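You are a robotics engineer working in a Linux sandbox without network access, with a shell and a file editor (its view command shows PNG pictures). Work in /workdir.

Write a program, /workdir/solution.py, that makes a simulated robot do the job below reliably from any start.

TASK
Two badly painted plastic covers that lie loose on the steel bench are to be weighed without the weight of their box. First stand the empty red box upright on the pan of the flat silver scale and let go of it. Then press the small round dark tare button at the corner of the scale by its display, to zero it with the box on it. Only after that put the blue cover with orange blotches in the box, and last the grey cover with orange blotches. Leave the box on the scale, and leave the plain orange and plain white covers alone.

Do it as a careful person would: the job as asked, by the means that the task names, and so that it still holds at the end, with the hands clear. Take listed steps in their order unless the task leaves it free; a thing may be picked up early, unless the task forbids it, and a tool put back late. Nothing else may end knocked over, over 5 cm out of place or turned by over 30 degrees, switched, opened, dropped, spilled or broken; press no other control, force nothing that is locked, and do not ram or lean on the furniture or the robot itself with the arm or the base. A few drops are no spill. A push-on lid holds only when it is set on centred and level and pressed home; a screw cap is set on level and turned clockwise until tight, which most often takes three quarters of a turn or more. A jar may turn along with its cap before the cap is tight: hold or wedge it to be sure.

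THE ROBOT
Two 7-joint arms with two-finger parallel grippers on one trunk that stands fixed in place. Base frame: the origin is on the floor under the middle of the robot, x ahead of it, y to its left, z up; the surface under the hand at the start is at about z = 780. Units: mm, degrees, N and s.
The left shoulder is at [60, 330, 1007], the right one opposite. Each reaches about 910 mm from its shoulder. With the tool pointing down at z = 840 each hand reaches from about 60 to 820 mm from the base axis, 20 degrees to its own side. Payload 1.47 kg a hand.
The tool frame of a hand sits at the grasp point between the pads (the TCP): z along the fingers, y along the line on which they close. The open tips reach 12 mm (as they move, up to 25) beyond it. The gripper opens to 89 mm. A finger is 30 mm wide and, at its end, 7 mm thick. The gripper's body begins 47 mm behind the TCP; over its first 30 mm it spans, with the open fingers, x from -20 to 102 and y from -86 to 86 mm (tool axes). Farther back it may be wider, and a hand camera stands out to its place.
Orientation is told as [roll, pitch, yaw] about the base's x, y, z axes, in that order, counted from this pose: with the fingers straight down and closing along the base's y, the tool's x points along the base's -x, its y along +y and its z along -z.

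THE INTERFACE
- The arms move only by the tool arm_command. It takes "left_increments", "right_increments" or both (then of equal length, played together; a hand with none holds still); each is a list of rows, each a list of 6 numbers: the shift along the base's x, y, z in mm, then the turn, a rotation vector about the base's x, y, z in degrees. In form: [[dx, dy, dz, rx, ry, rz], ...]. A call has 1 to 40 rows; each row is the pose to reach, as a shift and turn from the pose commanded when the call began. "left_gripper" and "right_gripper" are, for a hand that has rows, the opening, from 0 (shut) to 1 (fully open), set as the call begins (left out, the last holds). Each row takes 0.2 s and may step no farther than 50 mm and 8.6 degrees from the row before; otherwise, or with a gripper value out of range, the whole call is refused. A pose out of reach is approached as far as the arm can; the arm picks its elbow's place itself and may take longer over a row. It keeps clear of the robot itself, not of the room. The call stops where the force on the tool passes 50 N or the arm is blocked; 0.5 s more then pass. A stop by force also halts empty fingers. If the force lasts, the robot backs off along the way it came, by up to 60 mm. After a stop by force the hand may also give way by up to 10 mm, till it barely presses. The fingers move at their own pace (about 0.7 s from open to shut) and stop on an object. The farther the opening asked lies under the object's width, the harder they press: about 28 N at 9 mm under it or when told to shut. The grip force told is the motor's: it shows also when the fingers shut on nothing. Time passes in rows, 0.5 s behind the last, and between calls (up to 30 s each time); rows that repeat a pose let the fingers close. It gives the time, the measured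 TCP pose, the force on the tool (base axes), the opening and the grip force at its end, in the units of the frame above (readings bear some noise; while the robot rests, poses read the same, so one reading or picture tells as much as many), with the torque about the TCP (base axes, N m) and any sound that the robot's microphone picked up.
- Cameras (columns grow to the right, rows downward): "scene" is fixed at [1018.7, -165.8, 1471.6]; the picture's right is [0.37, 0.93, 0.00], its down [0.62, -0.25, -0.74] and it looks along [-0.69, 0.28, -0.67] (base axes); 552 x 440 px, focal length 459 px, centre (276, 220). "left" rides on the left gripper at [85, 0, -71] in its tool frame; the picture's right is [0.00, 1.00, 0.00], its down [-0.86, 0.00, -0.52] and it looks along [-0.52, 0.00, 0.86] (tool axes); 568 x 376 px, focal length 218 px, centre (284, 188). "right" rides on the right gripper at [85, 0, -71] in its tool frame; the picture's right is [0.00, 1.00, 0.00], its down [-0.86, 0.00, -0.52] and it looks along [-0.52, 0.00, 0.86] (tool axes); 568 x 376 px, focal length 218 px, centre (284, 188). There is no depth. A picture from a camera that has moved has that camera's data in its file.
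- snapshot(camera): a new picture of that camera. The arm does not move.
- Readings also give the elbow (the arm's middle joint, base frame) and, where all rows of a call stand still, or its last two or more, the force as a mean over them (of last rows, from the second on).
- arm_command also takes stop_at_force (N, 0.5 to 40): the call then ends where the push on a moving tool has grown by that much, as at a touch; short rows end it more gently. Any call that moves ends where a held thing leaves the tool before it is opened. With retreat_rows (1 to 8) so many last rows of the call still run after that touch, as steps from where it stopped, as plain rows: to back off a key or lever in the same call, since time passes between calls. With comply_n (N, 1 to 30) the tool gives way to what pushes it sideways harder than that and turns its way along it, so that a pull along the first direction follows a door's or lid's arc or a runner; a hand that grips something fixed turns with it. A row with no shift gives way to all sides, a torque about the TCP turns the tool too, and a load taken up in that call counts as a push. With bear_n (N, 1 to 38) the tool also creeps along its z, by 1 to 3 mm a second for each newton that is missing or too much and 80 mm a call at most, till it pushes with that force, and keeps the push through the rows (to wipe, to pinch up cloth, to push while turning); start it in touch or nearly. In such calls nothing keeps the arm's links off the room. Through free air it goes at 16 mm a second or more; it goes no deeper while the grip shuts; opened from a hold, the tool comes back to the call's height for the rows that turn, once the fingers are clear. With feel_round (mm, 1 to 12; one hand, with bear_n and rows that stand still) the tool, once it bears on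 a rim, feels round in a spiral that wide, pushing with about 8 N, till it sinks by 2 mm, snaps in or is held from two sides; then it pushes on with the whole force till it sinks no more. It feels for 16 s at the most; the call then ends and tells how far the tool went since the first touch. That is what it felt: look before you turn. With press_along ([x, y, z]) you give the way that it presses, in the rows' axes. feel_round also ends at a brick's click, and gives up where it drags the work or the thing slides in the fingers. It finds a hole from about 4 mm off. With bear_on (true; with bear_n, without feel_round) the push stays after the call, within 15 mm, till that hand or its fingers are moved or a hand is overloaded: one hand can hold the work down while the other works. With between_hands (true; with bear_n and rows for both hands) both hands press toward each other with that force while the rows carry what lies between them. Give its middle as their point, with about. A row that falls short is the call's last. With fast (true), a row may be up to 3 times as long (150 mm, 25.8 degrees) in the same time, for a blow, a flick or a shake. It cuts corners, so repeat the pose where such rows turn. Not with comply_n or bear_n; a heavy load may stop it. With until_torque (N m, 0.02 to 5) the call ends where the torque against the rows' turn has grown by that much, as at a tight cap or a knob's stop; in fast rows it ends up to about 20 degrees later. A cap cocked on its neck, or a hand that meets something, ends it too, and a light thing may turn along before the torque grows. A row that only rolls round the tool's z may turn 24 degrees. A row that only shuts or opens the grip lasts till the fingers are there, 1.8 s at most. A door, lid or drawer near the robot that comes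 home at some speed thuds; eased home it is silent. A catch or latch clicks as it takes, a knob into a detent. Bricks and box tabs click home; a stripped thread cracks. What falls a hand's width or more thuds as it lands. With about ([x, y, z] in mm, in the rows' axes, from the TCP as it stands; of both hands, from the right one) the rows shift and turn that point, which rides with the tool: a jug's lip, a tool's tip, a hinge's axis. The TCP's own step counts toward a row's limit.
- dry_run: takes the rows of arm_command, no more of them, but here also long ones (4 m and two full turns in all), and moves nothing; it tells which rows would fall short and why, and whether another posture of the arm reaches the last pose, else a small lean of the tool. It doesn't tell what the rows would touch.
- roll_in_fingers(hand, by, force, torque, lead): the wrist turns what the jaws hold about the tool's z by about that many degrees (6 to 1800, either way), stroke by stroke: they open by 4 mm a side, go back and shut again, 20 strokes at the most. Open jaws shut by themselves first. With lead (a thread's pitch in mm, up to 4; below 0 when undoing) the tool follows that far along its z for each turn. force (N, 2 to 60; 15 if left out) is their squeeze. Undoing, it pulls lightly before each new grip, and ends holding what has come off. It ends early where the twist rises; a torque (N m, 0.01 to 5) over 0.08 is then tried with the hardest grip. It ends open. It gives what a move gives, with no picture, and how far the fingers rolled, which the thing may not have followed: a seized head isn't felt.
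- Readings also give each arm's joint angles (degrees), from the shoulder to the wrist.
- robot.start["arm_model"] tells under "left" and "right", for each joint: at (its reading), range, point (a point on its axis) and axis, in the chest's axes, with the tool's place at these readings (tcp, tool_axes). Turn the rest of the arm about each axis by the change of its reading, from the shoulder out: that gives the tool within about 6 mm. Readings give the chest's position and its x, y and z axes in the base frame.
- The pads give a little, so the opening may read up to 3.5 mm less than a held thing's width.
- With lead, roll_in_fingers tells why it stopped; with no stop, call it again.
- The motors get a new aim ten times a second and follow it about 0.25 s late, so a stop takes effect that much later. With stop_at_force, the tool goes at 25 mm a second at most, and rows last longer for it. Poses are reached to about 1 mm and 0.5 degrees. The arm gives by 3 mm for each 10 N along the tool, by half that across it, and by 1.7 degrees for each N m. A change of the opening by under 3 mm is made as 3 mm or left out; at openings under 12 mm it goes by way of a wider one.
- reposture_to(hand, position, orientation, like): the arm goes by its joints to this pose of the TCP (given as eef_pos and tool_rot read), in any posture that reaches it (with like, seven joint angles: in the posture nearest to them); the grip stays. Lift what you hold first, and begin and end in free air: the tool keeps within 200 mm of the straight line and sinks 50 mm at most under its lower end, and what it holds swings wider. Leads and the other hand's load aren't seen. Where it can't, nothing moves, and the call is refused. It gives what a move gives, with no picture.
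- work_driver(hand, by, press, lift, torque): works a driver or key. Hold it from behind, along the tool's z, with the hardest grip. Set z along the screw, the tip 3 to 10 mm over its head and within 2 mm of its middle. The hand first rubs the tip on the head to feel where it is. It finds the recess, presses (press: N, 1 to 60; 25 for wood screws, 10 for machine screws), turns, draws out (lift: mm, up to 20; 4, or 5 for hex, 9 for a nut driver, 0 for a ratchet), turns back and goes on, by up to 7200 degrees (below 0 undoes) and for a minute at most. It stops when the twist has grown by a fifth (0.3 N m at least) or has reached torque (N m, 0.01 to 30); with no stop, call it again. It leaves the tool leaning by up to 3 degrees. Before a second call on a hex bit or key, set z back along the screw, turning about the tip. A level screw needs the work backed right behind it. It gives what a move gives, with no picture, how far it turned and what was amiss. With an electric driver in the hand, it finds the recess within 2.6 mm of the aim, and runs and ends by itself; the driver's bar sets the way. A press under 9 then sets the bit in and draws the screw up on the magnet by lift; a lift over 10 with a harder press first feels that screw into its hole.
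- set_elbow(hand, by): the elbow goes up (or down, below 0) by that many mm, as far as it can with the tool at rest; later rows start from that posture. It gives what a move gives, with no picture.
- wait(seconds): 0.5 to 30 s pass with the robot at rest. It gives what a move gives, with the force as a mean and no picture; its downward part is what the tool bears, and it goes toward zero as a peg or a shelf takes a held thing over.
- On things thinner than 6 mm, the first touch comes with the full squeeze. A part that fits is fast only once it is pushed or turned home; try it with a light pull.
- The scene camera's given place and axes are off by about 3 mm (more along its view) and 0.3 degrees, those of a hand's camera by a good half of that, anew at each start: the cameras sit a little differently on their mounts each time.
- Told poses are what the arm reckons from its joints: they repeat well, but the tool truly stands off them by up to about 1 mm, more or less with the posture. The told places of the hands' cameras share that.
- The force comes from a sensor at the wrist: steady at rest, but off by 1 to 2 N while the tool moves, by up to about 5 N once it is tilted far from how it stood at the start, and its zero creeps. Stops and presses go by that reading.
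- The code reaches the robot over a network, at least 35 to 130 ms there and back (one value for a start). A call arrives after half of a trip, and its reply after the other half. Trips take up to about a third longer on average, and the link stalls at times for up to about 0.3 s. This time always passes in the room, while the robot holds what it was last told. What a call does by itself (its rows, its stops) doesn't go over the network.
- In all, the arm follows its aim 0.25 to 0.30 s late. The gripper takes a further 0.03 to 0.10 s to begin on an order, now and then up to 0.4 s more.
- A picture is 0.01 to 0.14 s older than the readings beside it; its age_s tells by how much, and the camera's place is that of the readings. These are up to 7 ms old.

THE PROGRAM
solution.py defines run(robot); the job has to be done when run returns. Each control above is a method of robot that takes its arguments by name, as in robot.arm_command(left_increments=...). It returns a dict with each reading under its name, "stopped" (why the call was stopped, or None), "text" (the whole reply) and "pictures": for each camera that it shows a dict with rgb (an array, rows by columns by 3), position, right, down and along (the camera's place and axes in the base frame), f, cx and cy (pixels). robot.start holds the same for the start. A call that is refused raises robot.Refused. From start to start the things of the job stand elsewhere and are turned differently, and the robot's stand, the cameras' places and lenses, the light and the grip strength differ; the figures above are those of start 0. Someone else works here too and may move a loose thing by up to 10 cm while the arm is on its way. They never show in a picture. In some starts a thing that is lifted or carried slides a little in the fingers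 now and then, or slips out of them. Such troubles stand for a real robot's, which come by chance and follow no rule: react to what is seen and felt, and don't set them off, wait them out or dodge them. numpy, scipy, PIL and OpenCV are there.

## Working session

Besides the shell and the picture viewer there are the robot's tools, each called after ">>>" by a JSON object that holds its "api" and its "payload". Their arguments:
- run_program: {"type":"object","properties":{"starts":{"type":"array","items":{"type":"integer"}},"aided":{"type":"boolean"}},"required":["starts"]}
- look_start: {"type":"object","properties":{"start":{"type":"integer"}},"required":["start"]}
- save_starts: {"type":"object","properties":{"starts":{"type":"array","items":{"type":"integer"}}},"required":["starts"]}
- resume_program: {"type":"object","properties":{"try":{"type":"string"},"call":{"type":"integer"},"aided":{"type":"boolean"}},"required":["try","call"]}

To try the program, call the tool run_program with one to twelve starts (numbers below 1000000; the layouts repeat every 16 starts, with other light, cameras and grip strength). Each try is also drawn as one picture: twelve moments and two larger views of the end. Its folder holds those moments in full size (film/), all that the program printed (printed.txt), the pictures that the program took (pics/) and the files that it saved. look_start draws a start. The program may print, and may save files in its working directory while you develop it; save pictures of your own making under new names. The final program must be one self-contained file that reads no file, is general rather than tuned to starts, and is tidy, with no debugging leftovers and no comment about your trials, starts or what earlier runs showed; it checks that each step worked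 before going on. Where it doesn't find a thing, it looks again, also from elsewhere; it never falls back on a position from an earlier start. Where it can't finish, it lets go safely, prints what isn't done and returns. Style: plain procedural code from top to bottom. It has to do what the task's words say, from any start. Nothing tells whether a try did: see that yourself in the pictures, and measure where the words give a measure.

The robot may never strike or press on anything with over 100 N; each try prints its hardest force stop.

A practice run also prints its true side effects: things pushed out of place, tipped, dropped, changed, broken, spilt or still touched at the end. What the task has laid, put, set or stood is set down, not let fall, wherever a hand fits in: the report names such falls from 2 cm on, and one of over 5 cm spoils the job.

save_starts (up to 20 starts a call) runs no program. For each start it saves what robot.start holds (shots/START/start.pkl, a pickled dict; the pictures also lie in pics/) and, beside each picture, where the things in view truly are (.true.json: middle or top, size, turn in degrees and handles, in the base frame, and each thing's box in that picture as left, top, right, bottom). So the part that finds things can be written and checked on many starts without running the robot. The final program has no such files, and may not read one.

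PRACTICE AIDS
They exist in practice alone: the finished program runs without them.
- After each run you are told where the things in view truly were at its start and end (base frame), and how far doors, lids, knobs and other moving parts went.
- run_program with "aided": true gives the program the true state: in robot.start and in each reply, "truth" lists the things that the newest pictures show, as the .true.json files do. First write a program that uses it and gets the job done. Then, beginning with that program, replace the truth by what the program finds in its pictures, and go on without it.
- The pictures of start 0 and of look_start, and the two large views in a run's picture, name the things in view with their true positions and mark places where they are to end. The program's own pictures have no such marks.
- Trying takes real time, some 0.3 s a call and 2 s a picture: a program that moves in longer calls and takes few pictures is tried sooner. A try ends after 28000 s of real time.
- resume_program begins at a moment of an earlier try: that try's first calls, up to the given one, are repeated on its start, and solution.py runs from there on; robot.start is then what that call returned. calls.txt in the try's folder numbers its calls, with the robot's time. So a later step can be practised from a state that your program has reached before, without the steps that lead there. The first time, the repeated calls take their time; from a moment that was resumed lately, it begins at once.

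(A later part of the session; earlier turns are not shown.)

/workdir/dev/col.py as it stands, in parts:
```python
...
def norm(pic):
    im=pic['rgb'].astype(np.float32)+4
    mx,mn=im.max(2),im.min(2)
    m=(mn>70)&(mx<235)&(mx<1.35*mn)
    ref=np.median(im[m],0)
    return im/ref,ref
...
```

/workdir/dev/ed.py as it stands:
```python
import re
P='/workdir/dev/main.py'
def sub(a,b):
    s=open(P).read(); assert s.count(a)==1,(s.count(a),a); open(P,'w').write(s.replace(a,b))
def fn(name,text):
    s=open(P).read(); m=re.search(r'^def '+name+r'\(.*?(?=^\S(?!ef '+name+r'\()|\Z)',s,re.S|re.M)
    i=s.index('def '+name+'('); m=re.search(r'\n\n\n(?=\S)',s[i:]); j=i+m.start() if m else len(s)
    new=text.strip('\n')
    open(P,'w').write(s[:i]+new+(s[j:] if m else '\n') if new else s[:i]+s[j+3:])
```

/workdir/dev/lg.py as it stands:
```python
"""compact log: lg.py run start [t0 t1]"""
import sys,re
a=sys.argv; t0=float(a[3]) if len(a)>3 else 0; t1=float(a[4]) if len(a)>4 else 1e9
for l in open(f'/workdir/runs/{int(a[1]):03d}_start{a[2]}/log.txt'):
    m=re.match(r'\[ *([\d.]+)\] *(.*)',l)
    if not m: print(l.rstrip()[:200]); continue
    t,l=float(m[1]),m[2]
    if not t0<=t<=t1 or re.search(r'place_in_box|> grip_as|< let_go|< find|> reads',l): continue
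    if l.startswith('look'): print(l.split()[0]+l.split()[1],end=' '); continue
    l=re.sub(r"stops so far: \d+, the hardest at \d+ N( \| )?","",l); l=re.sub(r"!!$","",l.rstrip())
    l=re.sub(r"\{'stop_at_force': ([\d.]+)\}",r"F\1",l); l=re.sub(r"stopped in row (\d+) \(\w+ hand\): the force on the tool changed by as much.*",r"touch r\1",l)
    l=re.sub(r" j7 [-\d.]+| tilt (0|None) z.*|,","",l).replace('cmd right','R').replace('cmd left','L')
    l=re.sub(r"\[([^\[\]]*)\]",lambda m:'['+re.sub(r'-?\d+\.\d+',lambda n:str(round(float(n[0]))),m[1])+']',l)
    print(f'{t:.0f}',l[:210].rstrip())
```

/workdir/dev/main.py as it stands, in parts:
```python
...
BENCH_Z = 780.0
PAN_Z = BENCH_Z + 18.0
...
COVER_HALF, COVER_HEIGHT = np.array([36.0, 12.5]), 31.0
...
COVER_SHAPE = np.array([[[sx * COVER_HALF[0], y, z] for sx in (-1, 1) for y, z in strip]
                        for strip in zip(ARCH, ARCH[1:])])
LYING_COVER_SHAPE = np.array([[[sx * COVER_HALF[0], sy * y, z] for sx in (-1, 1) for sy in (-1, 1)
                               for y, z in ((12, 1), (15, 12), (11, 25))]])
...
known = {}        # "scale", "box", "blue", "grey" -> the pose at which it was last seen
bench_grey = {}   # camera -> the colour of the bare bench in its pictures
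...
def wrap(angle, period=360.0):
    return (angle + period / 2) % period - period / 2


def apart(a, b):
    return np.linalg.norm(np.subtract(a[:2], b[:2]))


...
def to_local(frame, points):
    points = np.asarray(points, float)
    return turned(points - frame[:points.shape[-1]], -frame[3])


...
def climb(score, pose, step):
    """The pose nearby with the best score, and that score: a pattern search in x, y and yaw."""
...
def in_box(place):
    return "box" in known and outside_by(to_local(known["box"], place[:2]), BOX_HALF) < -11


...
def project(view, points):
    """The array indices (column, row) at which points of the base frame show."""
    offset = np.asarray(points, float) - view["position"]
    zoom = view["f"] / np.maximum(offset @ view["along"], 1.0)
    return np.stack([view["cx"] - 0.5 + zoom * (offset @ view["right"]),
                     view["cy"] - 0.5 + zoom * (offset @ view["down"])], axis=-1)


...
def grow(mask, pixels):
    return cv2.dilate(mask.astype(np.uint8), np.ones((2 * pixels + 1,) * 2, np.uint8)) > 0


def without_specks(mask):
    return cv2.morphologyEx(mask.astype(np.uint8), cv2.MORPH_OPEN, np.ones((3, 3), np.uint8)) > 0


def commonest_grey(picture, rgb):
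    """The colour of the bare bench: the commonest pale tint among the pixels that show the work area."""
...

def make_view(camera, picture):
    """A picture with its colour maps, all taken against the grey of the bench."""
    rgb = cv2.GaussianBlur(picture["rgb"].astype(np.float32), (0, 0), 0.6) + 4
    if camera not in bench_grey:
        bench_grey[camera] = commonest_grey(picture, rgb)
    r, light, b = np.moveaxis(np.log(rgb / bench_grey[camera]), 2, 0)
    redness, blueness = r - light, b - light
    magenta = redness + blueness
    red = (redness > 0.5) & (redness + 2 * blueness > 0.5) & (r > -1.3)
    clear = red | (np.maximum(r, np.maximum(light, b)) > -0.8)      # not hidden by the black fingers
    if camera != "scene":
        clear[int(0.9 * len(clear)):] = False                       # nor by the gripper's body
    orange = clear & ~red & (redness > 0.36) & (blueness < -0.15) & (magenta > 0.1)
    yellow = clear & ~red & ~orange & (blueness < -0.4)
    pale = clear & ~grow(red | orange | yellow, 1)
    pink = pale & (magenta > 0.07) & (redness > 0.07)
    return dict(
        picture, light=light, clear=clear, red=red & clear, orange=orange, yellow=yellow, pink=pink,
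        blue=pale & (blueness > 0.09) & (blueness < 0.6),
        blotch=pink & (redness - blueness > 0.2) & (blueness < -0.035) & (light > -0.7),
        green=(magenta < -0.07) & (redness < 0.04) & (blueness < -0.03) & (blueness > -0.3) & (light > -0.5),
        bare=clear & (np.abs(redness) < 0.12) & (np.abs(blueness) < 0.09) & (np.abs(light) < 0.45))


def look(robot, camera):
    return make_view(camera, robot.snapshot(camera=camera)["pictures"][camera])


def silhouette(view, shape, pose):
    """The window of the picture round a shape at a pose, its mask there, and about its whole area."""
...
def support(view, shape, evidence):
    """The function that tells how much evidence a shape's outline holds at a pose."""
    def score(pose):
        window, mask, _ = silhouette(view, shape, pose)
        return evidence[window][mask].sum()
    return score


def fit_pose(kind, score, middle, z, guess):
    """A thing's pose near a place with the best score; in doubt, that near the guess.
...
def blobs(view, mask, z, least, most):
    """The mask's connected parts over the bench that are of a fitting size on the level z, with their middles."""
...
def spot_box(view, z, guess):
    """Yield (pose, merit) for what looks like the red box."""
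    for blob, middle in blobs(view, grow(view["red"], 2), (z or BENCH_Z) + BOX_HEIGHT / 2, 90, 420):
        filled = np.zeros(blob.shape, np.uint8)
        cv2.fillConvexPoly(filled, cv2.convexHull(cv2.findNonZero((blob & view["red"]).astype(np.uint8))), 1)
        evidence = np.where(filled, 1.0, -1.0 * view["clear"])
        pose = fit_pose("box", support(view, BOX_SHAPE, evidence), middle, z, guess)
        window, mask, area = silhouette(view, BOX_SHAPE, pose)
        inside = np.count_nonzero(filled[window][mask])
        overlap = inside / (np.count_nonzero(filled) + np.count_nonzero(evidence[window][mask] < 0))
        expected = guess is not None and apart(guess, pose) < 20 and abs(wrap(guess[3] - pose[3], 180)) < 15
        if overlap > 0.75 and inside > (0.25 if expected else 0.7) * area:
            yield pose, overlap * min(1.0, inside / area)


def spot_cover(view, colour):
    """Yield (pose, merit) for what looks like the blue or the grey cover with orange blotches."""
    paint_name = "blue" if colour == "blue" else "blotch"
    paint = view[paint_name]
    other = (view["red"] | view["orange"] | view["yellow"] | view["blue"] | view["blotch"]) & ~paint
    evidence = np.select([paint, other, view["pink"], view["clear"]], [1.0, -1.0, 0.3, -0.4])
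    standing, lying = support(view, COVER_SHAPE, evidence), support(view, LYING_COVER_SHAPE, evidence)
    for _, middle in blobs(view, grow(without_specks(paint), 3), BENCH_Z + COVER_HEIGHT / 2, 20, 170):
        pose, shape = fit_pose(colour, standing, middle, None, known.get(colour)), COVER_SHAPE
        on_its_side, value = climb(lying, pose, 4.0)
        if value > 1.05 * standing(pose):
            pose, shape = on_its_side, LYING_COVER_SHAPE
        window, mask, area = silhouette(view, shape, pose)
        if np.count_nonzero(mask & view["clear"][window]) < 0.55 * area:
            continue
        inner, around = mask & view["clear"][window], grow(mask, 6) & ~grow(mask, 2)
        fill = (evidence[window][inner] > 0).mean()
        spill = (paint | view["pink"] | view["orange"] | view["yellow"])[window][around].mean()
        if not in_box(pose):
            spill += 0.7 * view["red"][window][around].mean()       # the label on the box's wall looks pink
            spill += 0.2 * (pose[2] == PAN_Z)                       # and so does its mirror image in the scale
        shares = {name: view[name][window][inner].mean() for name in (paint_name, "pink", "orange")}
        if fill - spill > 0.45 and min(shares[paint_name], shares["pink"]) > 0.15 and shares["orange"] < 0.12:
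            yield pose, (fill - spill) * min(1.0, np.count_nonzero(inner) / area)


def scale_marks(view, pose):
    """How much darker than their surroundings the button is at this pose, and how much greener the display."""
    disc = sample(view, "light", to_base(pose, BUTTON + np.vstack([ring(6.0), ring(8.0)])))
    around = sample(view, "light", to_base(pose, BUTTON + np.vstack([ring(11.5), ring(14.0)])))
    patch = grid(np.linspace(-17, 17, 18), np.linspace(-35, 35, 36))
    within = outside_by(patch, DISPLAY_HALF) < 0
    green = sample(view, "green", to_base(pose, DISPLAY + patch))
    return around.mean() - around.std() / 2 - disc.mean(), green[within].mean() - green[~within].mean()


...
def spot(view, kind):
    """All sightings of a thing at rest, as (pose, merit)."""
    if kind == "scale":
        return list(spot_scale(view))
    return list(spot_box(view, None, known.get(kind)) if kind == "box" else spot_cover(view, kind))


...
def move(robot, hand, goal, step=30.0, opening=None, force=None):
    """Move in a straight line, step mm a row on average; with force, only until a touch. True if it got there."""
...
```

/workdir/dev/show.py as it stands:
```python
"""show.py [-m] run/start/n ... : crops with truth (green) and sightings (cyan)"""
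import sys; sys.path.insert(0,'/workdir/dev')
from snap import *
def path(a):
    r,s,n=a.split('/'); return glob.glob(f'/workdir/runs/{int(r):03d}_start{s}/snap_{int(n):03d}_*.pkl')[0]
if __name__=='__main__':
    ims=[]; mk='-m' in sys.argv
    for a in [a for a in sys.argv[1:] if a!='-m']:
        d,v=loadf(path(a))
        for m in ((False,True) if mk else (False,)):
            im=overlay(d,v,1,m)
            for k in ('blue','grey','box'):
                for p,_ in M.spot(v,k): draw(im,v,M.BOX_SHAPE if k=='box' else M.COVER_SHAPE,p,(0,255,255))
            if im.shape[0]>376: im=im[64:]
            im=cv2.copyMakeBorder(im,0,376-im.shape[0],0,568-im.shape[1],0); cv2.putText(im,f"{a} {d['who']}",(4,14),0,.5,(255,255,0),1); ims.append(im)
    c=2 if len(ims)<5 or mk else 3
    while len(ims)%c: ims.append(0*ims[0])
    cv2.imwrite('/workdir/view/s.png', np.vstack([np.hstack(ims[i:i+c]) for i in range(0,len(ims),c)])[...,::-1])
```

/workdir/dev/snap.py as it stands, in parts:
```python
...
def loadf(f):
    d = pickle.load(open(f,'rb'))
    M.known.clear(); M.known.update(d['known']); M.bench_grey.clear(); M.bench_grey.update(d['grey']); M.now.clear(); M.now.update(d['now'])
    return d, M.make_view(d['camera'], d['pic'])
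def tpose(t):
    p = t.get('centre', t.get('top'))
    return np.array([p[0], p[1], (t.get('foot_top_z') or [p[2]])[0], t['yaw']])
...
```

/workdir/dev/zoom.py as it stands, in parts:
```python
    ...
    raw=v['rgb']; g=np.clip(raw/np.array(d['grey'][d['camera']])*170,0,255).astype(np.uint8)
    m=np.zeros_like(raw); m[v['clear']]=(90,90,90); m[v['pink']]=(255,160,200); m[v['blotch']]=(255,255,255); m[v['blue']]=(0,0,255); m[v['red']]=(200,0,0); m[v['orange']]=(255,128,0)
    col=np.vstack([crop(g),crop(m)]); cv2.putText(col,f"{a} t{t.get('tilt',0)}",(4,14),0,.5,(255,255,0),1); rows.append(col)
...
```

View /workdir/runs/014_start43/film.png

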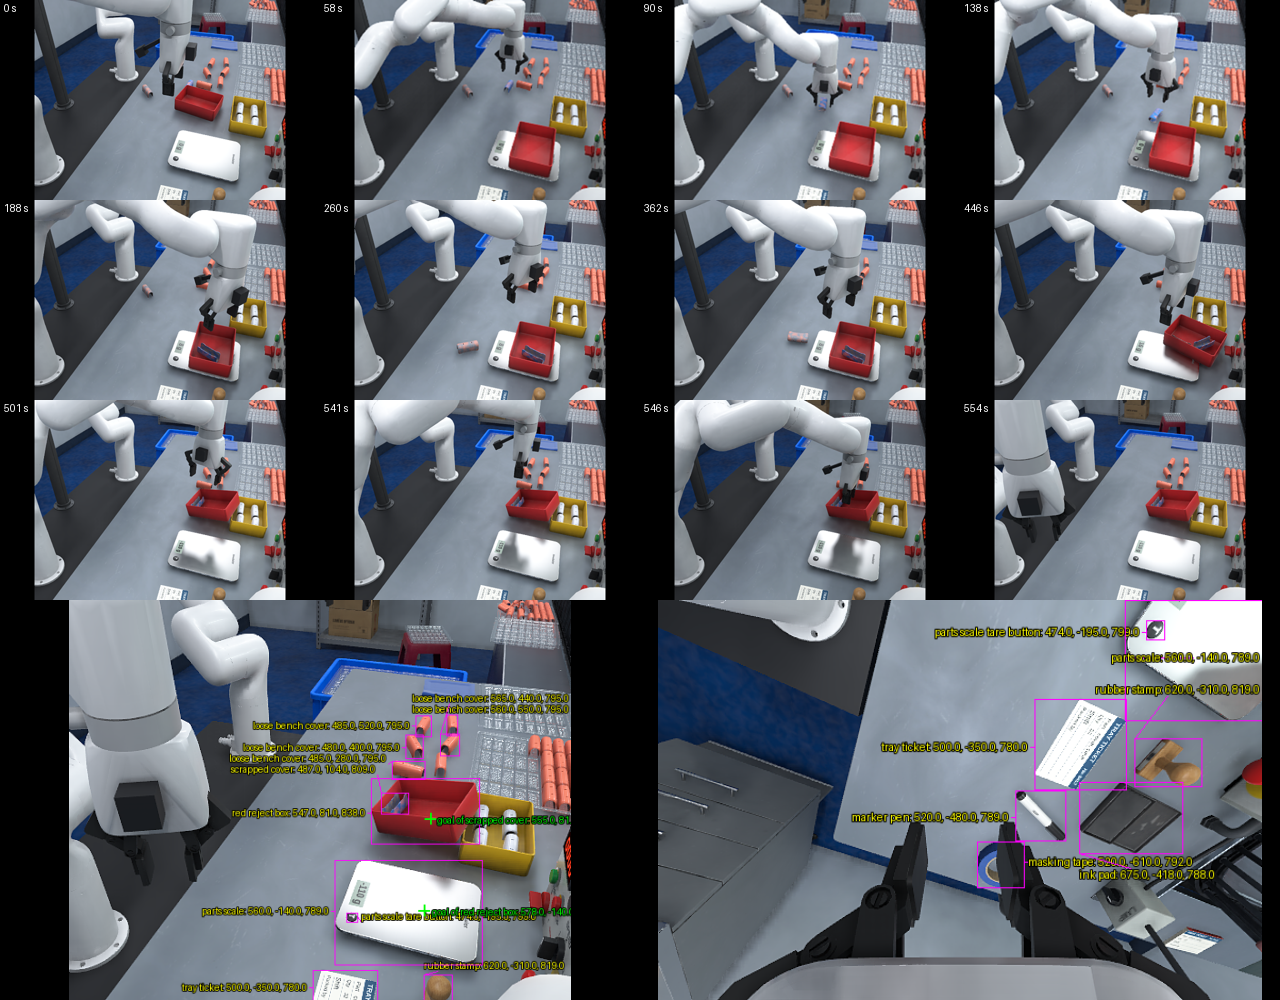

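```bash
cd /workdir && for s in 38 39 40 41 42; do echo == $s; python3 dev/lg.py 14 $s 60 560 | grep -E "FAULT|CHEAT|NOT SEEN|< pick_up|< lower|!!(stopped|heard: thud)|err (1[0-9]|[2-9][0-9]|[0-9]{3})\.|tilt" | sed -e 's/look[0-9]* //g; s/ z \[.*//; s/ .arr.*//; s/the commanded pose.*//' | cut -c1-110 | paste -sd'|' | fold -w 4000; done
```

```text
== 38
76 < pick_up [[0 0 30 180]|79 FAULT drop blue [470 232 828 -324] -17|88 see blue [428 316 780 20] err 6.0 4.0 tilt 90|104 see blue [422 313 780 16] err 3.8 0.5 tilt 90|110 see blue [436 317 780 14] err 14.0 -2.0 tilt 90|110 < pick_up None|111 see blue [423 313 780 16] err 3.9 0.0 tilt 90|127 see blue [422 313 780 16] err 3.9 -0.5 tilt 90|128 see blue [422 313 780 16] err 3.7 0.0 tilt 90|134 see blue [422 314 780 16] err 3.3 0.0 tilt 90|135 < pick_up [[-16 0 29 180]|138 FAULT drop blue [425 253 828 -344] 21|147 see blue [428 241 780 -229] err 4.3 -0.1 tilt 90|155 see blue [427 243 780 -229] err 2.4 0.4 tilt 90|161 see blue [427 244 780 -229] err 1.4 -0.1 tilt 90|163 < pick_up [[0 0 31 180]|166 FAULT drop blue [477 164 828 -219] -18|175 see blue [440 129 780 147] err 1.4 2.0 tilt 90|182 see blue [444 127 780 146] err 3.0 1.0 tilt 90|187 see blue [444 126 780 144] err 3.8 -1.0 tilt 90|189 < pick_up [[0 0 30 180]|192 FAULT drop blue [463 104 828 -212] -38|202 see blue [497 86 780 18] err 2.1 2.5 tilt 90|211 see blue [497 92 780 16] err 3.8 0.5 tilt 90|217 see blue [492 89 780 16] err 5.9 0.5 tilt 90|218 < pick_up [[0 0 30 180]|241 < lower True|245 see blue [676 -162 802 -200] err 2.8 -1.0 tilt 90|256 < pick_up [[0 0 30 0]|260 FAULT drop grey [450 133 828 -24] 22|273 see blue [674 -161 802 -199] err 5.1 0.0 tilt 90|283 < pick_up [[0 0 30 180]|287 FAULT drop grey [539 70 828 -224] -31
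== 39
66 < pick_up [[0 0 30 180]|68 FAULT drop blue [448 192 828 -276] -26|78 see blue [337 213 780 94] err 1.4 -0.5 tilt 90|87 see blue [340 210 780 94] err 2.5 -1.0 tilt 90|93 see blue [340 211 780 94] err 1.9 -1.5 tilt 90|94 < pick_up [[8 0 30 180]|98 FAULT drop blue [438 89 828 -236] 28|108 see blue [452 104 780 -52] err 3.0 -4.3 tilt 112|114 see blue [453 106 780 -48] err 3.9 0.2 tilt 112|120 < pick_up None|131 < pick_up [[0 0 30 180]|135 FAULT drop blue [573 32 828 -208] -34|145 see blue [590 35 780 -28] err 3.8 0.4 tilt 90|150 see blue [590 34 780 -28] err 3.2 -0.1 tilt 90|155 see blue [589 35 780 -28] err 3.0 -0.1 tilt 90|157 < pick_up [[0 0 30 0]|160 R 4 [615 -32 858 -19] w 19.9 gf 0.0 Fz -0.1  !!stopped in row 4 (right hand): the held thing left the tool|162 FAULT drop blue [637 -88 883 -20] -17|171 see blue [590 -56 780 156] err 4.0 0.5 tilt 90|174 see blue [590 -57 780 156] err 3.8 0.0 tilt 90|180 see blue [590 -57 780 155] err 3.0 -1.0 tilt 90|182 < pick_up [[0 0 30 180]|197 < lower True|202 see blue [677 -206 802 -202] err 6.2 -2.5 tilt 90|214 < pick_up [[0 0 30 180]|219 FAULT drop grey [519 -6 828 -217] 46|230 see grey [527 -2 780 -29] err 4.8 1.6 tilt 144|232 see blue [678 -207 802 -200] err 4.3 -1.0 tilt 90|235 see grey [527 -1 780 -28] err 5.2 2.6 tilt 144|240 see grey NOT SEEN|240 CHEAT grey [523 -4 780 149]|242 < pick_up [[0 0 29 0]|248 FAULT drop grey [674 -137 883 -50] 16|251 R 3 [674 -137 920 -50] w 69.7 gf 0.0 Fz 0.1  !!heard: thud|258 see grey [676 -159 802 162] err 2.6 0.0 tilt 112|264 see grey [682 -162 802 158] err 5.1 -4.0 tilt 112|270 see grey [674 -164 802 162] err 2.1 -0.5 tilt 93|272 < pick_up [[0 0 30 0]|278 FAULT drop grey [689 -159 883 253] 20|280 R 3 [689 -159 921 -106] w 70.3 gf 0.0 Fz -0.1  !!heard: thud|286 see grey [667 -149 802 80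] err 5.0 5.5 tilt 180|287 see grey NOT SEEN|287 CHEAT grey [669 -154 802 74]|293 see grey NOT SEEN|293 CHEAT grey [669 -154 802 74]|295 < pick_up [[16 0 30 180]|298 FAULT drop grey [675 -156 883 -275] 16|301 R 3 [677 -140 922 -95] w 70.3 gf 0.0 Fz -0.2  !!heard: thud|306 see grey NOT SEEN|310 see grey NOT SEEN|314 see grey [699 -147 802 75] err 0.7 0.0 tilt 180|316 see grey NOT SEEN|316 CHEAT grey [698 -147 802 75]|322 see grey NOT SEEN|322 CHEAT grey [698 -147 802 75]|324 < pick_up [[-16 0 30 180]|327 < lower True|333 see grey [701 -146 802 76] err 2.1 1.0 tilt 180|337 see blue [675 -210 802 -199] err 5.5 -2.0 tilt 90|337 see grey NOT SEEN|337 see grey NOT SEEN|350 see grey NOT SEEN|353 see grey NOT SEEN|362 see grey NOT SEEN|365 see grey NOT SEEN|381 see grey NOT SEEN|384 see grey NOT SEEN|390 see grey NOT SEEN|393 see grey [716 -149 802 62] err 17.6 -13.0 tilt 180
== 40
65 < lower True|104 < pick_up [[0 0 30 180]|115 FAULT drop blue [556 -104 883 -200] 21|124 see blue [576 -149 802 220] err 8.1 -1.5 tilt 180|129 see blue [573 -137 802 222] err 6.3 -0.5 tilt 180|135 see blue [564 -145 802 42] err 6.0 -0.5 tilt 180|137 < pick_up [[0 0 30 0]|141 FAULT drop blue [574 -146 883 -102] 15|144 R 3 [574 -146 921 -103] w 70.0 gf 0.0 Fz 0.9  !!heard: thud|157 < pick_up None|174 < pick_up [[0 0 30 180]|182 FAULT drop grey [523 -71 883 -185] 20|191 see grey [574 34 780 76] err 4.8 0.5 tilt 90|193 see blue [585 -165 802 74] err 9.3 -3.0 tilt 180|197 see grey [570 36 780 76] err 2.9 0.5 tilt 90|204 see grey [570 35 780 79] err 3.3 3.0 tilt 90|205 < pick_up [[-16 0 30 180]|209 FAULT drop grey [566 -40 883 -318] 18|218 see grey [494 102 780 28] err 1.2 -5.5 tilt 112|224 see blue [586 -164 802 78] err 8.9 0.0 tilt 180|230 see grey [499 102 780 30] err 4.8 -3.0 tilt 112|236 see grey [503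 104 780 30] err 9.3 -3.0 tilt 112|238 < pick_up [[0 0 30 180]|245 FAULT drop grey [551 -69 883 -275] 16|253 see grey [566 -151 802 64] err 13.4 7.5 tilt 12|256 see grey [565 -138 802 56] err 2.3 -0.5 tilt 12|257 see grey [565 -137 802 56] err 2.4 -1.0 tilt 12|262 < pick_up None|268 see blue NOT SEEN|268 see blue [571 -165 802 58] err 4.3 1.5 tilt 105|268 see grey [574 -145 802 60] err 9.3 4.5 tilt 11
== 41
82 < pick_up [[0 0 30 0]|86 FAULT drop blue [375 165 811 128] 42|97 see blue [296 110 780 128] err 2.3 -2.0 tilt 90|105 see blue [297 113 780 130] err 2.0 0.5 tilt 90|110 see blue [297 112 780 129] err 2.3 -1.0 tilt 90|112 < pick_up [[0 0 30 180]|121 FAULT drop blue [620 -101 883 -199] 24|131 see blue [636 -35 802 163] err 5.2 0.0 tilt 90|139 see blue [642 -41 802 164] err 4.2 1.0 tilt 90|140 see blue [641 -41 802 164] err 3.2 1.0 tilt 90|146 see blue NOT SEEN|146 CHEAT blue [638 -40 802 -17]|148 < pick_up [[-16 0 30 0]|152 FAULT drop blue [639 -59 883 206] 19|168 see blue NOT SEEN|168 < pick_up None|188 < pick_up [[0 0 30 180]|194 FAULT drop grey [499 62 828 -186] 29|218 < pick_up None|220 see grey [496 12 780 12] err 4.4 -2.5 tilt 112|221 see grey [499 13 780 12] err 7.5 -3.0 tilt 112|222 see grey [496 13 780 14] err 4.5 -1.0 tilt 112|227 < pick_up None|229 see grey [496 13 780 12] err 4.9 -3.0 tilt 112|230 see grey [498 13 780 14] err 6.6 -1.0 tilt 112|231 see grey [496 13 780 12] err 4.6 -3.5 tilt 112|239 see grey [486 14 780 14] err 7.4 -1.5 tilt 112|245 see grey [481 11 780 16] err 11.1 1.0 tilt 112|247 < pick_up [[-16 0 31 0]|255 FAULT drop grey [605 -50 883 -115] -19|263 see grey [611 -58 802 58] err 1.7 -2.0 tilt 144|264 see grey [611 -58 802 58] err 2.1 -2.5 tilt 144|271 see grey NOT SEEN|271 CHEAT grey [613 -58 802 60]|272 < pick_up [[16 0 30 180]|278 FAULT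 drop grey [613 -106 883 -211] -24|287 see grey [624 -130 802 -2] err 4.3 -1.5 tilt 90|294 see grey [633 -133 802 0] err 5.3 -0.5 tilt 90|299 < pick_up None|308 see blue [651 -83 802 42] err 3.5 4.0 tilt 180|308 see grey [624 -130 802 0] err 5.1 -0.5 tilt 90
== 42
61 < lower True|96 < pick_up [[0 0 30 180]|105 FAULT drop blue [567 -195 883 -200] 23|128 < pick_up [[0 0 30 180]|134 FAULT drop blue [581 -198 883 78] -17|136 R 3 [581 -197 920 -102] w 69.7 gf 0.1 Fz 0.3  !!heard: thud|142 see blue [560 -168 802 75] err 2.0 2.0 tilt 144|144 see blue [558 -171 802 74] err 1.7 0.5 tilt 144|149 see blue NOT SEEN|149 CHEAT blue [558 -169 802 -107]|151 < pick_up [[8 0 31 180]|156 FAULT drop blue [576 -215 883 -202] -17|164 see blue [559 -247 802 -19] err 4.6 0.0 tilt 90|172 see blue [571 -247 802 -20] err 7.9 -0.5 tilt 90|176 < pick_up None|184 see blue [558 -247 802 -19] err 6.3 0.0 tilt 90|196 < pick_up [[0 0 29 180]|199 FAULT drop grey [335 51 828 -208] 22|208 see grey [396 130 780 119] err 2.3 -5.0 tilt 90|212 see blue [559 -247 802 -20] err 5.3 -1.0 tilt 90|215 see grey [391 136 780 121] err 7.4 -3.0 tilt 90|220 see grey [386 143 780 122] err 15.2 -1.5 tilt 90|222 < pick_up [[0 0 30 180]|230 FAULT drop grey [544 -119 883 -200] -23|238 see grey [584 -161 802 162] err 12.6 -2.5 tilt 90|247 see grey [599 -162 802 -18] err 2.1 -1.5 tilt 90|253 see grey [585 -157 802 157] err 12.5 -7.0 tilt 90|253 < pick_up None|262 see blue [560 -247 802 -20] err 4.4 -1.0 tilt 90|262 see grey [587 -161 802 162] err 10.4 -1.5 tilt 90
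```

```bash
cd /workdir
cat > dev/miss.py <<'E'
"""miss.py [-v] runs: for every near, unhidden true cover: is it spotted, how well; and false sightings"""
import sys; sys.path.insert(0,'/workdir/dev')
from snap import *
from multiprocessing import Pool
def colours(d):
    """which true cover is which colour: by blue pixels, by order"""
    return [t for t in d['truth'] or [] if t['name']=='scrapped cover']
def ev(f):
    d,v=loadf(f); out=[]
    if not d['truth'] or d['who'] in ('carry_cover_to_box','carry_box_to_pan','look_at_scale','tare','free_place') and not ALL: return out
    tag=f.split('runs/')[1]; tag=f"{int(tag[:3])}/{tag.split('start')[1].split('/')[0]}/{int(tag.split('snap_')[1][:3])}"
    cov=colours(d); hits={k:M.spot(v,k) for k in M.COVERS}
    for k in hits:
        for p,m in hits[k]:
            if not cov or min(M.apart(t['centre'],p) for t in cov)>40: out.append(('false',tag,d['who'],d['camera'],k,np.round(p),round(m,2)))
    for i,t in enumerate(cov):
        c=np.array(t['centre']); px=M.project(v,c); dist=np.linalg.norm(c-v['position'])
        near=[(k,p,m) for k in hits for p,m in hits[k] if M.apart(p,c)<40]
        if len({k for k,_,_ in near})>1 and all(M.apart(u['centre'],c)>60 for u in cov if u is not t): out.append(('both',tag,d['who'],d['camera'],[(k,round(m,2)) for k,_,m in near]))
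        if d['camera']=='scene' or not(170<px[0]<400 and 30<px[1]<260 and dist<330): continue
        if near:
            k,p,m=min(near,key=lambda h:M.apart(h[1],c)); e=M.to_local(tpose(t),p[:2])
            out.append(('hit',tag,d['who'],i,k,t.get('tilt',0),round(dist),e,M.wrap(p[3]-t['yaw'],180),m,c[2]>805))
        else: out.append(('miss',tag,d['who'],i,t.get('tilt',0),round(dist),'box' if c[2]>805 else 'bench'))
    return out
ALL='-a' in sys.argv
if __name__=='__main__':
    fs=[f for r in sys.argv[1:] if r[0]!='-' for f in sorted(glob.glob(f'/workdir/runs/{int(r):03d}_*/snap_*.pkl'))]
    R=sum(Pool(2).map(ev,fs,8),[])
    for w in ('false','both','miss'):
        L=[r for r in R if r[0]==w]; print(w,len(L))
        if '-v' in sys.argv:
            for r in L[:45]: print('  ',*r[1:])
    H=[r for r in R if r[0]=='hit']
    for name,f in (('upright',lambda r:r[5]<20),('tumbled',lambda r:r[5]>=20)):
        for nm,g in (('close',lambda r:r[6]<150),('far',lambda r:r[6]>=150)):
            h=[r for r in H if f(r) and g(r)]
            if h: print(name,nm,len(h),'along',np.round(np.percentile([abs(r[7][0]) for r in h],[50,90,100]),1),'across',np.round(np.percentile([abs(r[7][1]) for r in h],[50,90,100]),1),'yaw',np.round(np.percentile([abs(r[8]) for r in h],[50,90,100]),1),'merit',np.round(np.percentile([r[9] for r in h],[0,10,50]),2))
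    if '-v' in sys.argv:
        for r in H:
            if abs(r[7][0])>(20 if r[6]<150 else 12) or abs(r[7][1])>7 or abs(r[8])>8: print('  off',*r[1:7],np.round(r[7]),round(r[8]),round(r[9],2))
E
time python3 dev/miss.py -v 13 14
```

```text
false 9
   13/36/10 pick_up right grey [ 599. -158.  798.   92.] 0.42
   14/38/42 find right blue [ 728. -201.  798.  142.] 0.41
   14/43/51 pick_up right grey [ 495. -105.  780.  112.] 0.47
   14/43/56 pick_up right grey [481. -98. 780.  92.] 0.57
   14/43/62 find scene grey [812. 218. 780. 159.] 0.36
   14/43/85 find scene grey [811. 217. 780. 158.] 0.37
   14/43/96 find scene grey [810. 216. 780. 154.] 0.38
   14/43/104 find scene grey [563. 482. 780.  97.] 0.35
   14/43/116 find scene grey [812. 217. 780. 163.] 0.37
both 0
miss 70
   13/26/17 find 1 180 250 bench
   13/26/22 pick_up 1 180 194 bench
   13/26/23 find 1 180 194 bench
   13/26/25 find 1 180 266 bench
   13/26/29 pick_up 1 180 191 bench
   13/26/30 find 1 180 191 bench
   13/26/32 find 1 180 266 bench
   13/26/34 pick_up 1 180 189 bench
   13/26/35 find 1 180 190 bench
   13/26/37 find 1 180 263 bench
   13/26/39 pick_up 1 180 191 bench
   13/26/40 find 1 180 191 bench
   13/26/42 find 1 180 264 bench
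   13/26/46 pick_up 1 180 190 bench
   13/26/47 find 1 180 190 bench
   13/26/49 find 1 180 266 bench
   13/26/53 pick_up 1 180 191 bench
   13/26/54 find 1 180 191 bench
   13/26/56 find 1 180 266 bench
   14/38/16 pick_up 1 0 253 bench
   14/38/18 find 1 0 248 bench
   14/38/21 pick_up 1 0 258 bench
   14/39/10 pick_up 1 0 260 bench
   14/39/44 pick_up 1 144 119 bench
   14/39/51 pick_up 1 180 194 box
   14/39/52 pick_up 1 180 134 box
   14/39/53 find 1 180 236 box
   14/39/55 find 1 180 253 box
   14/39/59 pick_up 1 180 192 box
   14/39/60 pick_up 1 180 111 box
   14/39/63 check_box 1 180 247 box
   14/39/64 find 1 180 247 box
   14/39/66 find 1 180 310 box
   14/39/68 find 1 180 309 box
   14/41/22 pick_up 0 90 137 box
   14/41/47 pick_up 1 144 132 box
   14/41/50 pick_up 0 180 188 box
   14/42/26 pick_up 0 144 126 box
   14/43/33 pick_up 0 144 109 box
   14/43/37 pick_up 0 180 123 box
   14/43/69 pick_up 1 180 123 box
   14/43/73 check_box 0 180 295 box
   14/43/73 check_box 1 180 249 box
   14/43/74 find 1 180 249 box
   14/43/78 pick_up 1 180 191 box
upright close 38 along [2.9 6.3 9.5] across [1.  2.4 3.2] yaw [0.5 1.2 2.5] merit [0.55 0.58 0.64]
upright far 98 along [ 1.9  3.5 11.9] across [1.4 3.  8.8] yaw [ 0.5  2.6 10. ] merit [0.42 0.67 0.75]
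tumbled close 25 along [ 5.3 13.3 15. ] across [1.7 3.4 4.7] yaw [1.  3.9 7. ] merit [0.37 0.48 0.69]
tumbled far 154 along [ 3.2  7.2 16.7] across [ 2.3  4.6 15.7] yaw [ 1.   3.5 35. ] merit [0.29 0.47 0.72]
  off 13/29/18 check_box 1 grey 45 229 [ -2. -14.] -35 0.6
  off 14/39/12 find 1 grey 0 300 [-0.  6.] 10 0.58
  off 14/40/19 find 0 blue 180 248 [-0.  8.] -1 0.48
  off 14/40/30 find 0 blue 180 277 [ 4. 11.] -1 0.74
  off 14/40/32 check_box 0 blue 180 248 [5. 8.] -3 0.68
  off 14/40/35 find 0 blue 180 276 [-14.  -1.] 0 0.65
  off 14/40/37 check_box 0 blue 180 247 [4. 8.] 0 0.54
  off 14/40/40 find 0 grey 105 286 [ -7. -16.] 5 0.61
  off 14/40/44 check_box 0 grey 105 249 [-17. -13.] -2 0.62
  off 14/40/44 check_box 1 grey 11 237 [3. 9.] -2 0.62
  off 14/40/45 find 0 grey 105 249 [-17. -13.] 1 0.62
  off 14/40/45 find 1 grey 11 237 [2. 8.] 1 0.62
  off 14/42/38 find 1 grey 90 268 [12.  2.] -2 0.77
  off 14/43/61 find 0 blue 180 274 [12. -1.] -4 0.52
  off 14/43/78 pick_up 0 blue 180 180 [ 4. -7.] 2 0.7
real	0m36.983s
user	1m11.412s
sys	0m1.032s
```

```bash
cd /workdir && python3 dev/zoom.py 14/39/44:1 14/39/51:1 14/39/52:1 14/39/55:1 14/39/63:1 14/41/22:0 14/41/47:1 14/41/50:0 14/42/26:0 14/43/37:0 14/38/16:1 14/39/10:1
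```

```text
(no output)
```

View /workdir/view/s.png

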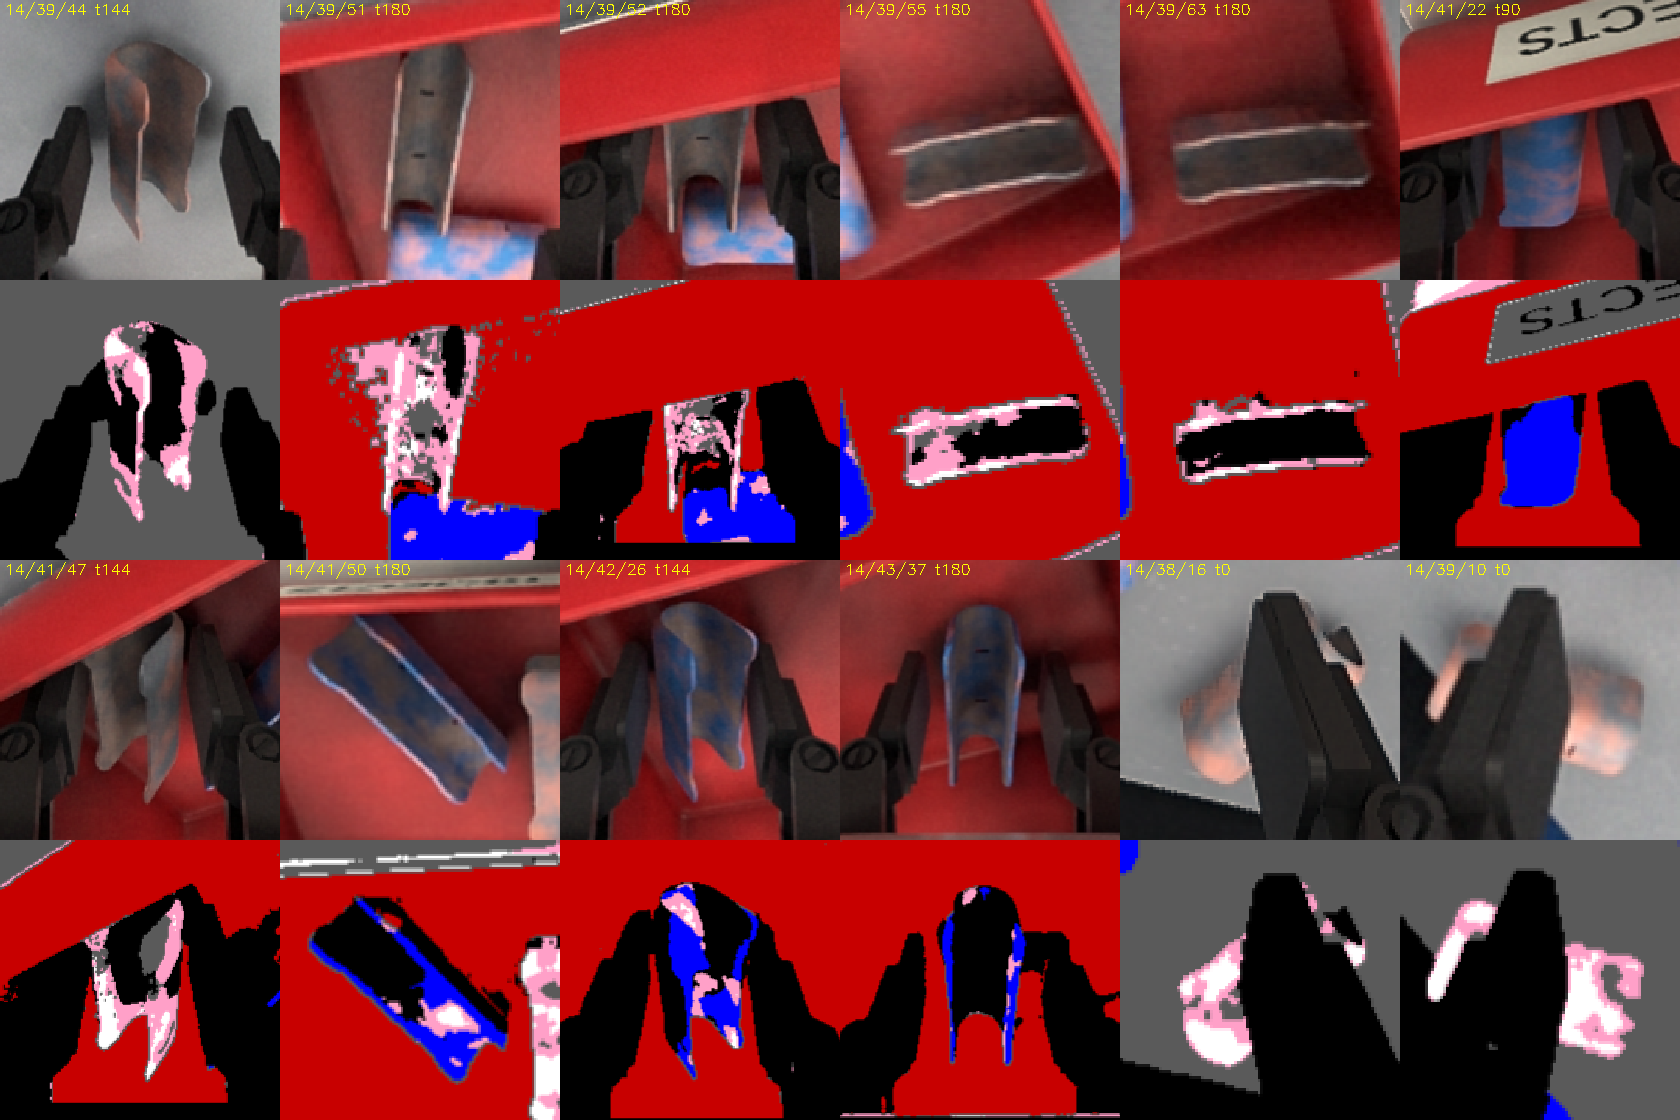

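```bash
cd /workdir && python3 dev/miss.py -a 10 11 12 13 14 > /tmp/base.txt; cat /tmp/base.txt; cp dev/main.py dev/main_v3.py; python3 - <<'E'
import sys; sys.path.insert(0,'dev')
from ed import *
fn('make_view','''def make_view(camera, picture):
    """A picture with its colour maps, all taken against the grey of the bench."""
    rgb = cv2.GaussianBlur(picture["rgb"].astype(np.float32), (0, 0), 0.6) + 4
    if camera not in bench_grey:
        bench_grey[camera] = commonest_grey(picture, rgb)
    r, light, b = np.moveaxis(np.log(rgb / bench_grey[camera]), 2, 0)
    redness, blueness = r - light, b - light
    magenta = redness + blueness
    red = (redness > 0.5) & (redness + 2 * blueness > 0.5) & (r > -1.3)
    lit = red | (np.maximum(r, np.maximum(light, b)) > -0.8)
    clear = lit | (light > -1.5)
    if camera != "scene":                       # the gripper's body and its black fingers hide a part
        lit[int(0.9 * len(lit)):] = False
        parts = cv2.connectedComponents(without_specks(~lit).astype(np.uint8))[1]
        clear &= parts != parts[-1, 0]
    orange = lit & ~red & (redness > 0.36) & (blueness < -0.15) & (magenta > 0.1)
    yellow = lit & ~red & ~orange & (blueness < -0.4)
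    pale = lit & ~grow(red | orange | yellow, 1)
    pink = pale & (magenta > 0.07) & (redness > 0.07)
    return dict(
        picture, light=light, lit=lit, clear=clear, red=red & lit, orange=orange, yellow=yellow, pink=pink,
        blue=pale & (blueness > 0.09) & (blueness < 0.6),
        blotch=pink & (redness - blueness > 0.2) & (blueness < -0.035) & (light > -0.7),
        dim=clear & ~(red | orange | yellow) & (light < -0.55),
        green=(magenta < -0.07) & (redness < 0.04) & (blueness < -0.03) & (blueness > -0.3) & (light > -0.5),
        bare=lit & (np.abs(redness) < 0.12) & (np.abs(blueness) < 0.09) & (np.abs(light) < 0.45))
''')
sub('evidence = np.where(filled, 1.0, -1.0 * view["clear"])','evidence = np.where(filled, 1.0, -1.0 * view["lit"])')
sub('''LYING_COVER_SHAPE = ''','''UPTURNED_COVER_SHAPE = COVER_SHAPE * [1, 1, -1] + [0, 0, COVER_HEIGHT + 1]
LYING_COVER_SHAPE = ''')
fn('spot_cover','''def spot_cover(view, colour):
    """Yield (pose, merit) for what looks like the blue or the grey cover with orange blotches."""
    paint_name = "blue" if colour == "blue" else "blotch"
    paint = view[paint_name]
    other = (view["red"] | view["orange"] | view["yellow"] | view["blue"] | view["blotch"]) & ~paint
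    for shapes, seed, inside in (((COVER_SHAPE, LYING_COVER_SHAPE), without_specks(paint), False),
                                 ((UPTURNED_COVER_SHAPE, LYING_COVER_SHAPE), paint & grow(without_specks(view["dim"]), 4), True)):
        dim = view["dim"] & inside
        seen = view["lit"] | dim
        evidence = np.select([paint, other, dim, view["pink"], seen], [1.0, -1.0, 0.6, 0.3, -0.4])
        first, second = (support(view, shape, evidence) for shape in shapes)
        for _, middle in blobs(view, grow(seed, 3), BENCH_Z + COVER_HEIGHT / 2, 20, 170):
            if inside and not (colour in known and apart(known[colour], middle) < 250):
                continue
            pose, shape = fit_pose(colour, first, middle, None, known.get(colour)), shapes[0]
            on_its_side, value = climb(second, pose, 4.0)
            if value > 1.05 * first(pose):
                pose, shape = on_its_side, shapes[1]
            window, mask, area = silhouette(view, shape, pose)
            inner, around = mask & seen[window], grow(mask, 6) & ~grow(mask, 2)
            if np.count_nonzero(inner) < 0.55 * area:
                continue
            fill = (evidence[window][inner] > 0).mean()
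            spill = (paint | view["pink"] | view["orange"] | view["yellow"] | dim)[window][around].mean()
            if not in_box(pose):
                spill += 0.7 * view["red"][window][around].mean()       # the label on the box's wall looks pink
                spill += 0.2 * (pose[2] == PAN_Z)                       # and so does its mirror image in the scale
            shares = {name: view[name][window][inner].mean() for name in (paint_name, "pink", "orange", "dim")}
            if inside:
                ok = fill - spill > 0.5 and shares["dim"] > 0.3 and shares[paint_name] > 0.03 and shares["orange"] < 0.03
            else:
                ok = fill - spill > 0.45 and min(shares[paint_name], shares["pink"]) > 0.15 and shares["orange"] < 0.12
            if ok:
                yield pose, (fill - spill) * min(1.0, np.count_nonzero(inner) / area)
''')
E
python3 - <<'E'
s=open('/workdir/dev/miss.py').read()
s=s.replace("hits={k:M.spot(v,k) for k in M.COVERS}","hits={k:sorted(M.spot(v,k),key=lambda h:-h[1]) for k in M.COVERS}")
s=s.replace("k,p,m=min(near,key=lambda h:M.apart(h[1],c))","k0=min(near,key=lambda h:M.apart(h[1],c))[0]; k,p,m=[h for h in near if h[0]==k0][0]")
open('/workdir/dev/miss.py','w').write(s)
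E
sed -i "s/m\[v\['clear'\]\]=(90,90,90);/m[v['clear']]=(90,90,90); m[v['dim']]=(0,110,0);/" dev/zoom.py
time python3 dev/miss.py -v 13 14
```

```text
false 100
both 1
miss 151
upright close 91 along [ 3.2  6.4 11.5] across [1.1 2.3 3.2] yaw [0.5 1.  2.5] merit [0.51 0.58 0.64]
upright far 264 along [ 2.   4.1 22.4] across [ 1.3  3.2 17.8] yaw [ 0.6  3.  71.5] merit [0.34 0.64 0.75]
tumbled close 30 along [ 4.7 13.5 35.5] across [ 1.8  3.8 15.7] yaw [1.  3.2 7. ] merit [0.37 0.5  0.69]
tumbled far 173 along [ 3.2  7.2 16.7] across [ 2.4  4.4 15.7] yaw [ 1.   3.5 35. ] merit [0.29 0.48 0.74]
false 22
   13/36/10 pick_up right grey [ 599. -158.  798.   92.] 0.42
   14/38/26 pick_up right blue [267. 124. 780.  94.] 0.6
   14/38/42 find right blue [ 728. -201.  798.  142.] 0.41
   14/39/12 find right blue [275. 299. 780.  89.] 0.64
   14/39/15 pick_up right blue [255. 138. 780.  95.] 0.67
   14/39/15 pick_up right blue [257. 286. 780.  96.] 0.43
   14/39/62 find scene blue [ 635. -349.  780.   94.] 0.48
   14/41/12 pick_up left blue [221. 447. 780.  67.] 0.75
   14/41/16 pick_up right blue [217. 163. 780.  91.] 0.49
   14/41/17 pick_up right blue [219.  63. 780.  90.] 0.57
   14/43/51 pick_up right grey [ 495. -105.  780.  112.] 0.47
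   14/43/56 pick_up right grey [481. -98. 780.  92.] 0.57
   14/43/62 find scene grey [812. 218. 780. 159.] 0.36
   14/43/85 find scene grey [811. 217. 780. 158.] 0.37
   14/43/96 find scene grey [810. 216. 780. 154.] 0.38
   14/43/104 find scene blue [490. 160. 784.  63.] 0.42
   14/43/104 find scene grey [563. 482. 780.  97.] 0.35
   14/43/107 find scene blue [491. 165. 784.  63.] 0.4
   14/43/110 find scene blue [490. 166. 784.  70.] 0.44
   14/43/113 find scene blue [480. 160. 784.  91.] 0.46
   14/43/116 find scene blue [480. 160. 784.  96.] 0.46
   14/43/116 find scene grey [812. 217. 780. 163.] 0.37
both 0
miss 36
   14/38/16 pick_up 1 0 253 bench
   14/38/18 find 1 0 248 bench
   14/38/21 pick_up 1 0 258 bench
   14/39/10 pick_up 1 0 260 bench
   14/39/60 pick_up 1 180 111 box
   14/39/66 find 1 180 310 box
   14/39/68 find 1 180 309 box
   14/41/47 pick_up 1 144 132 box
   14/43/33 pick_up 0 144 109 box
   14/43/69 pick_up 1 180 123 box
   14/43/73 check_box 0 180 295 box
   14/43/73 check_box 1 180 249 box
   14/43/74 find 1 180 249 box
   14/43/80 find 0 161 263 box
   14/43/80 find 1 161 246 box
   14/43/82 find 0 161 252 box
   14/43/82 find 1 161 245 box
   14/43/84 find 0 161 243 box
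   14/43/84 find 1 161 250 box
   14/43/89 check_box 0 161 226 box
   14/43/89 check_box 1 161 225 box
   14/43/92 check_box 1 161 232 box
   14/43/94 pick_up 1 161 207 box
   14/43/95 find 1 161 205 box
   14/43/99 pick_up 1 161 162 box
   14/43/100 find 1 161 162 box
   14/43/102 pick_up 1 161 164 box
   14/43/103 find 1 161 164 box
   14/43/105 pick_up 1 161 163 box
   14/43/106 find 1 161 163 box
   14/43/108 pick_up 1 161 165 box
   14/43/109 find 1 161 165 box
   14/43/111 pick_up 1 161 164 box
   14/43/112 find 1 161 164 box
   14/43/114 pick_up 1 161 164 box
   14/43/115 find 1 161 164 box
upright close 38 along [ 2.1  6.3 14.9] across [0.9 2.6 3.2] yaw [0.5 1.7 2.5] merit [0.55 0.58 0.67]
upright far 98 along [ 2.   3.5 11.9] across [1.3 3.  9.1] yaw [ 0.5  3.1 10. ] merit [0.54 0.68 0.75]
tumbled close 31 along [ 4.5 15.  36.5] across [ 1.7  3.6 15. ] yaw [ 1.   5.  29.5] merit [0.37 0.48 0.68]
tumbled far 182 along [ 2.9  6.  17.4] across [ 2.   4.4 16.1] yaw [ 1.  3. 29.] merit [0.44 0.62 0.8 ]
  off 13/29/18 check_box 1 grey 45 229 [ 2. -9.] -29 0.7
  off 14/39/12 find 1 grey 0 300 [-0.  6.] 10 0.58
  off 14/39/44 pick_up 1 grey 144 119 [  6. -15.] 30 0.57
  off 14/39/52 pick_up 1 grey 180 134 [-34.  -1.] 0 0.37
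  off 14/39/53 find 1 grey 180 236 [-3. -7.] -10 0.58
  off 14/39/55 find 1 grey 180 253 [ 2. -9.] -2 0.78
  off 14/39/63 check_box 1 grey 180 247 [ 2. -9.] -2 0.77
  off 14/39/64 find 1 grey 180 247 [ 3. -8.] -2 0.78
  off 14/40/32 check_box 0 blue 180 248 [5. 8.] 0 0.85
  off 14/40/35 find 0 blue 180 276 [-14.  -1.] 0 0.65
  off 14/40/40 find 0 grey 105 286 [ -7. -16.] 8 0.62
  off 14/40/44 check_box 0 grey 105 249 [-17. -12.] 4 0.62
  off 14/40/44 check_box 1 grey 11 237 [2. 9.] 4 0.62
  off 14/40/45 find 0 grey 105 249 [-17. -13.] 1 0.62
  off 14/40/45 find 1 grey 11 237 [3. 9.] 1 0.62
  off 14/41/22 pick_up 0 blue 90 137 [-36.   2.] -4 0.56
  off 14/42/38 find 1 grey 90 268 [12.  2.] -2 0.77
  off 14/42/41 pick_up 1 grey 90 125 [35. -5.] -10 0.5
real	1m0.091s
user	1m57.747s
sys	0m0.975s
```

```bash
cd /workdir && python3 dev/show.py 14/38/26 14/39/15 14/41/12 14/39/62 14/43/56 14/39/66 14/43/73 14/43/94 14/40/44
```

```text
(no output)
```

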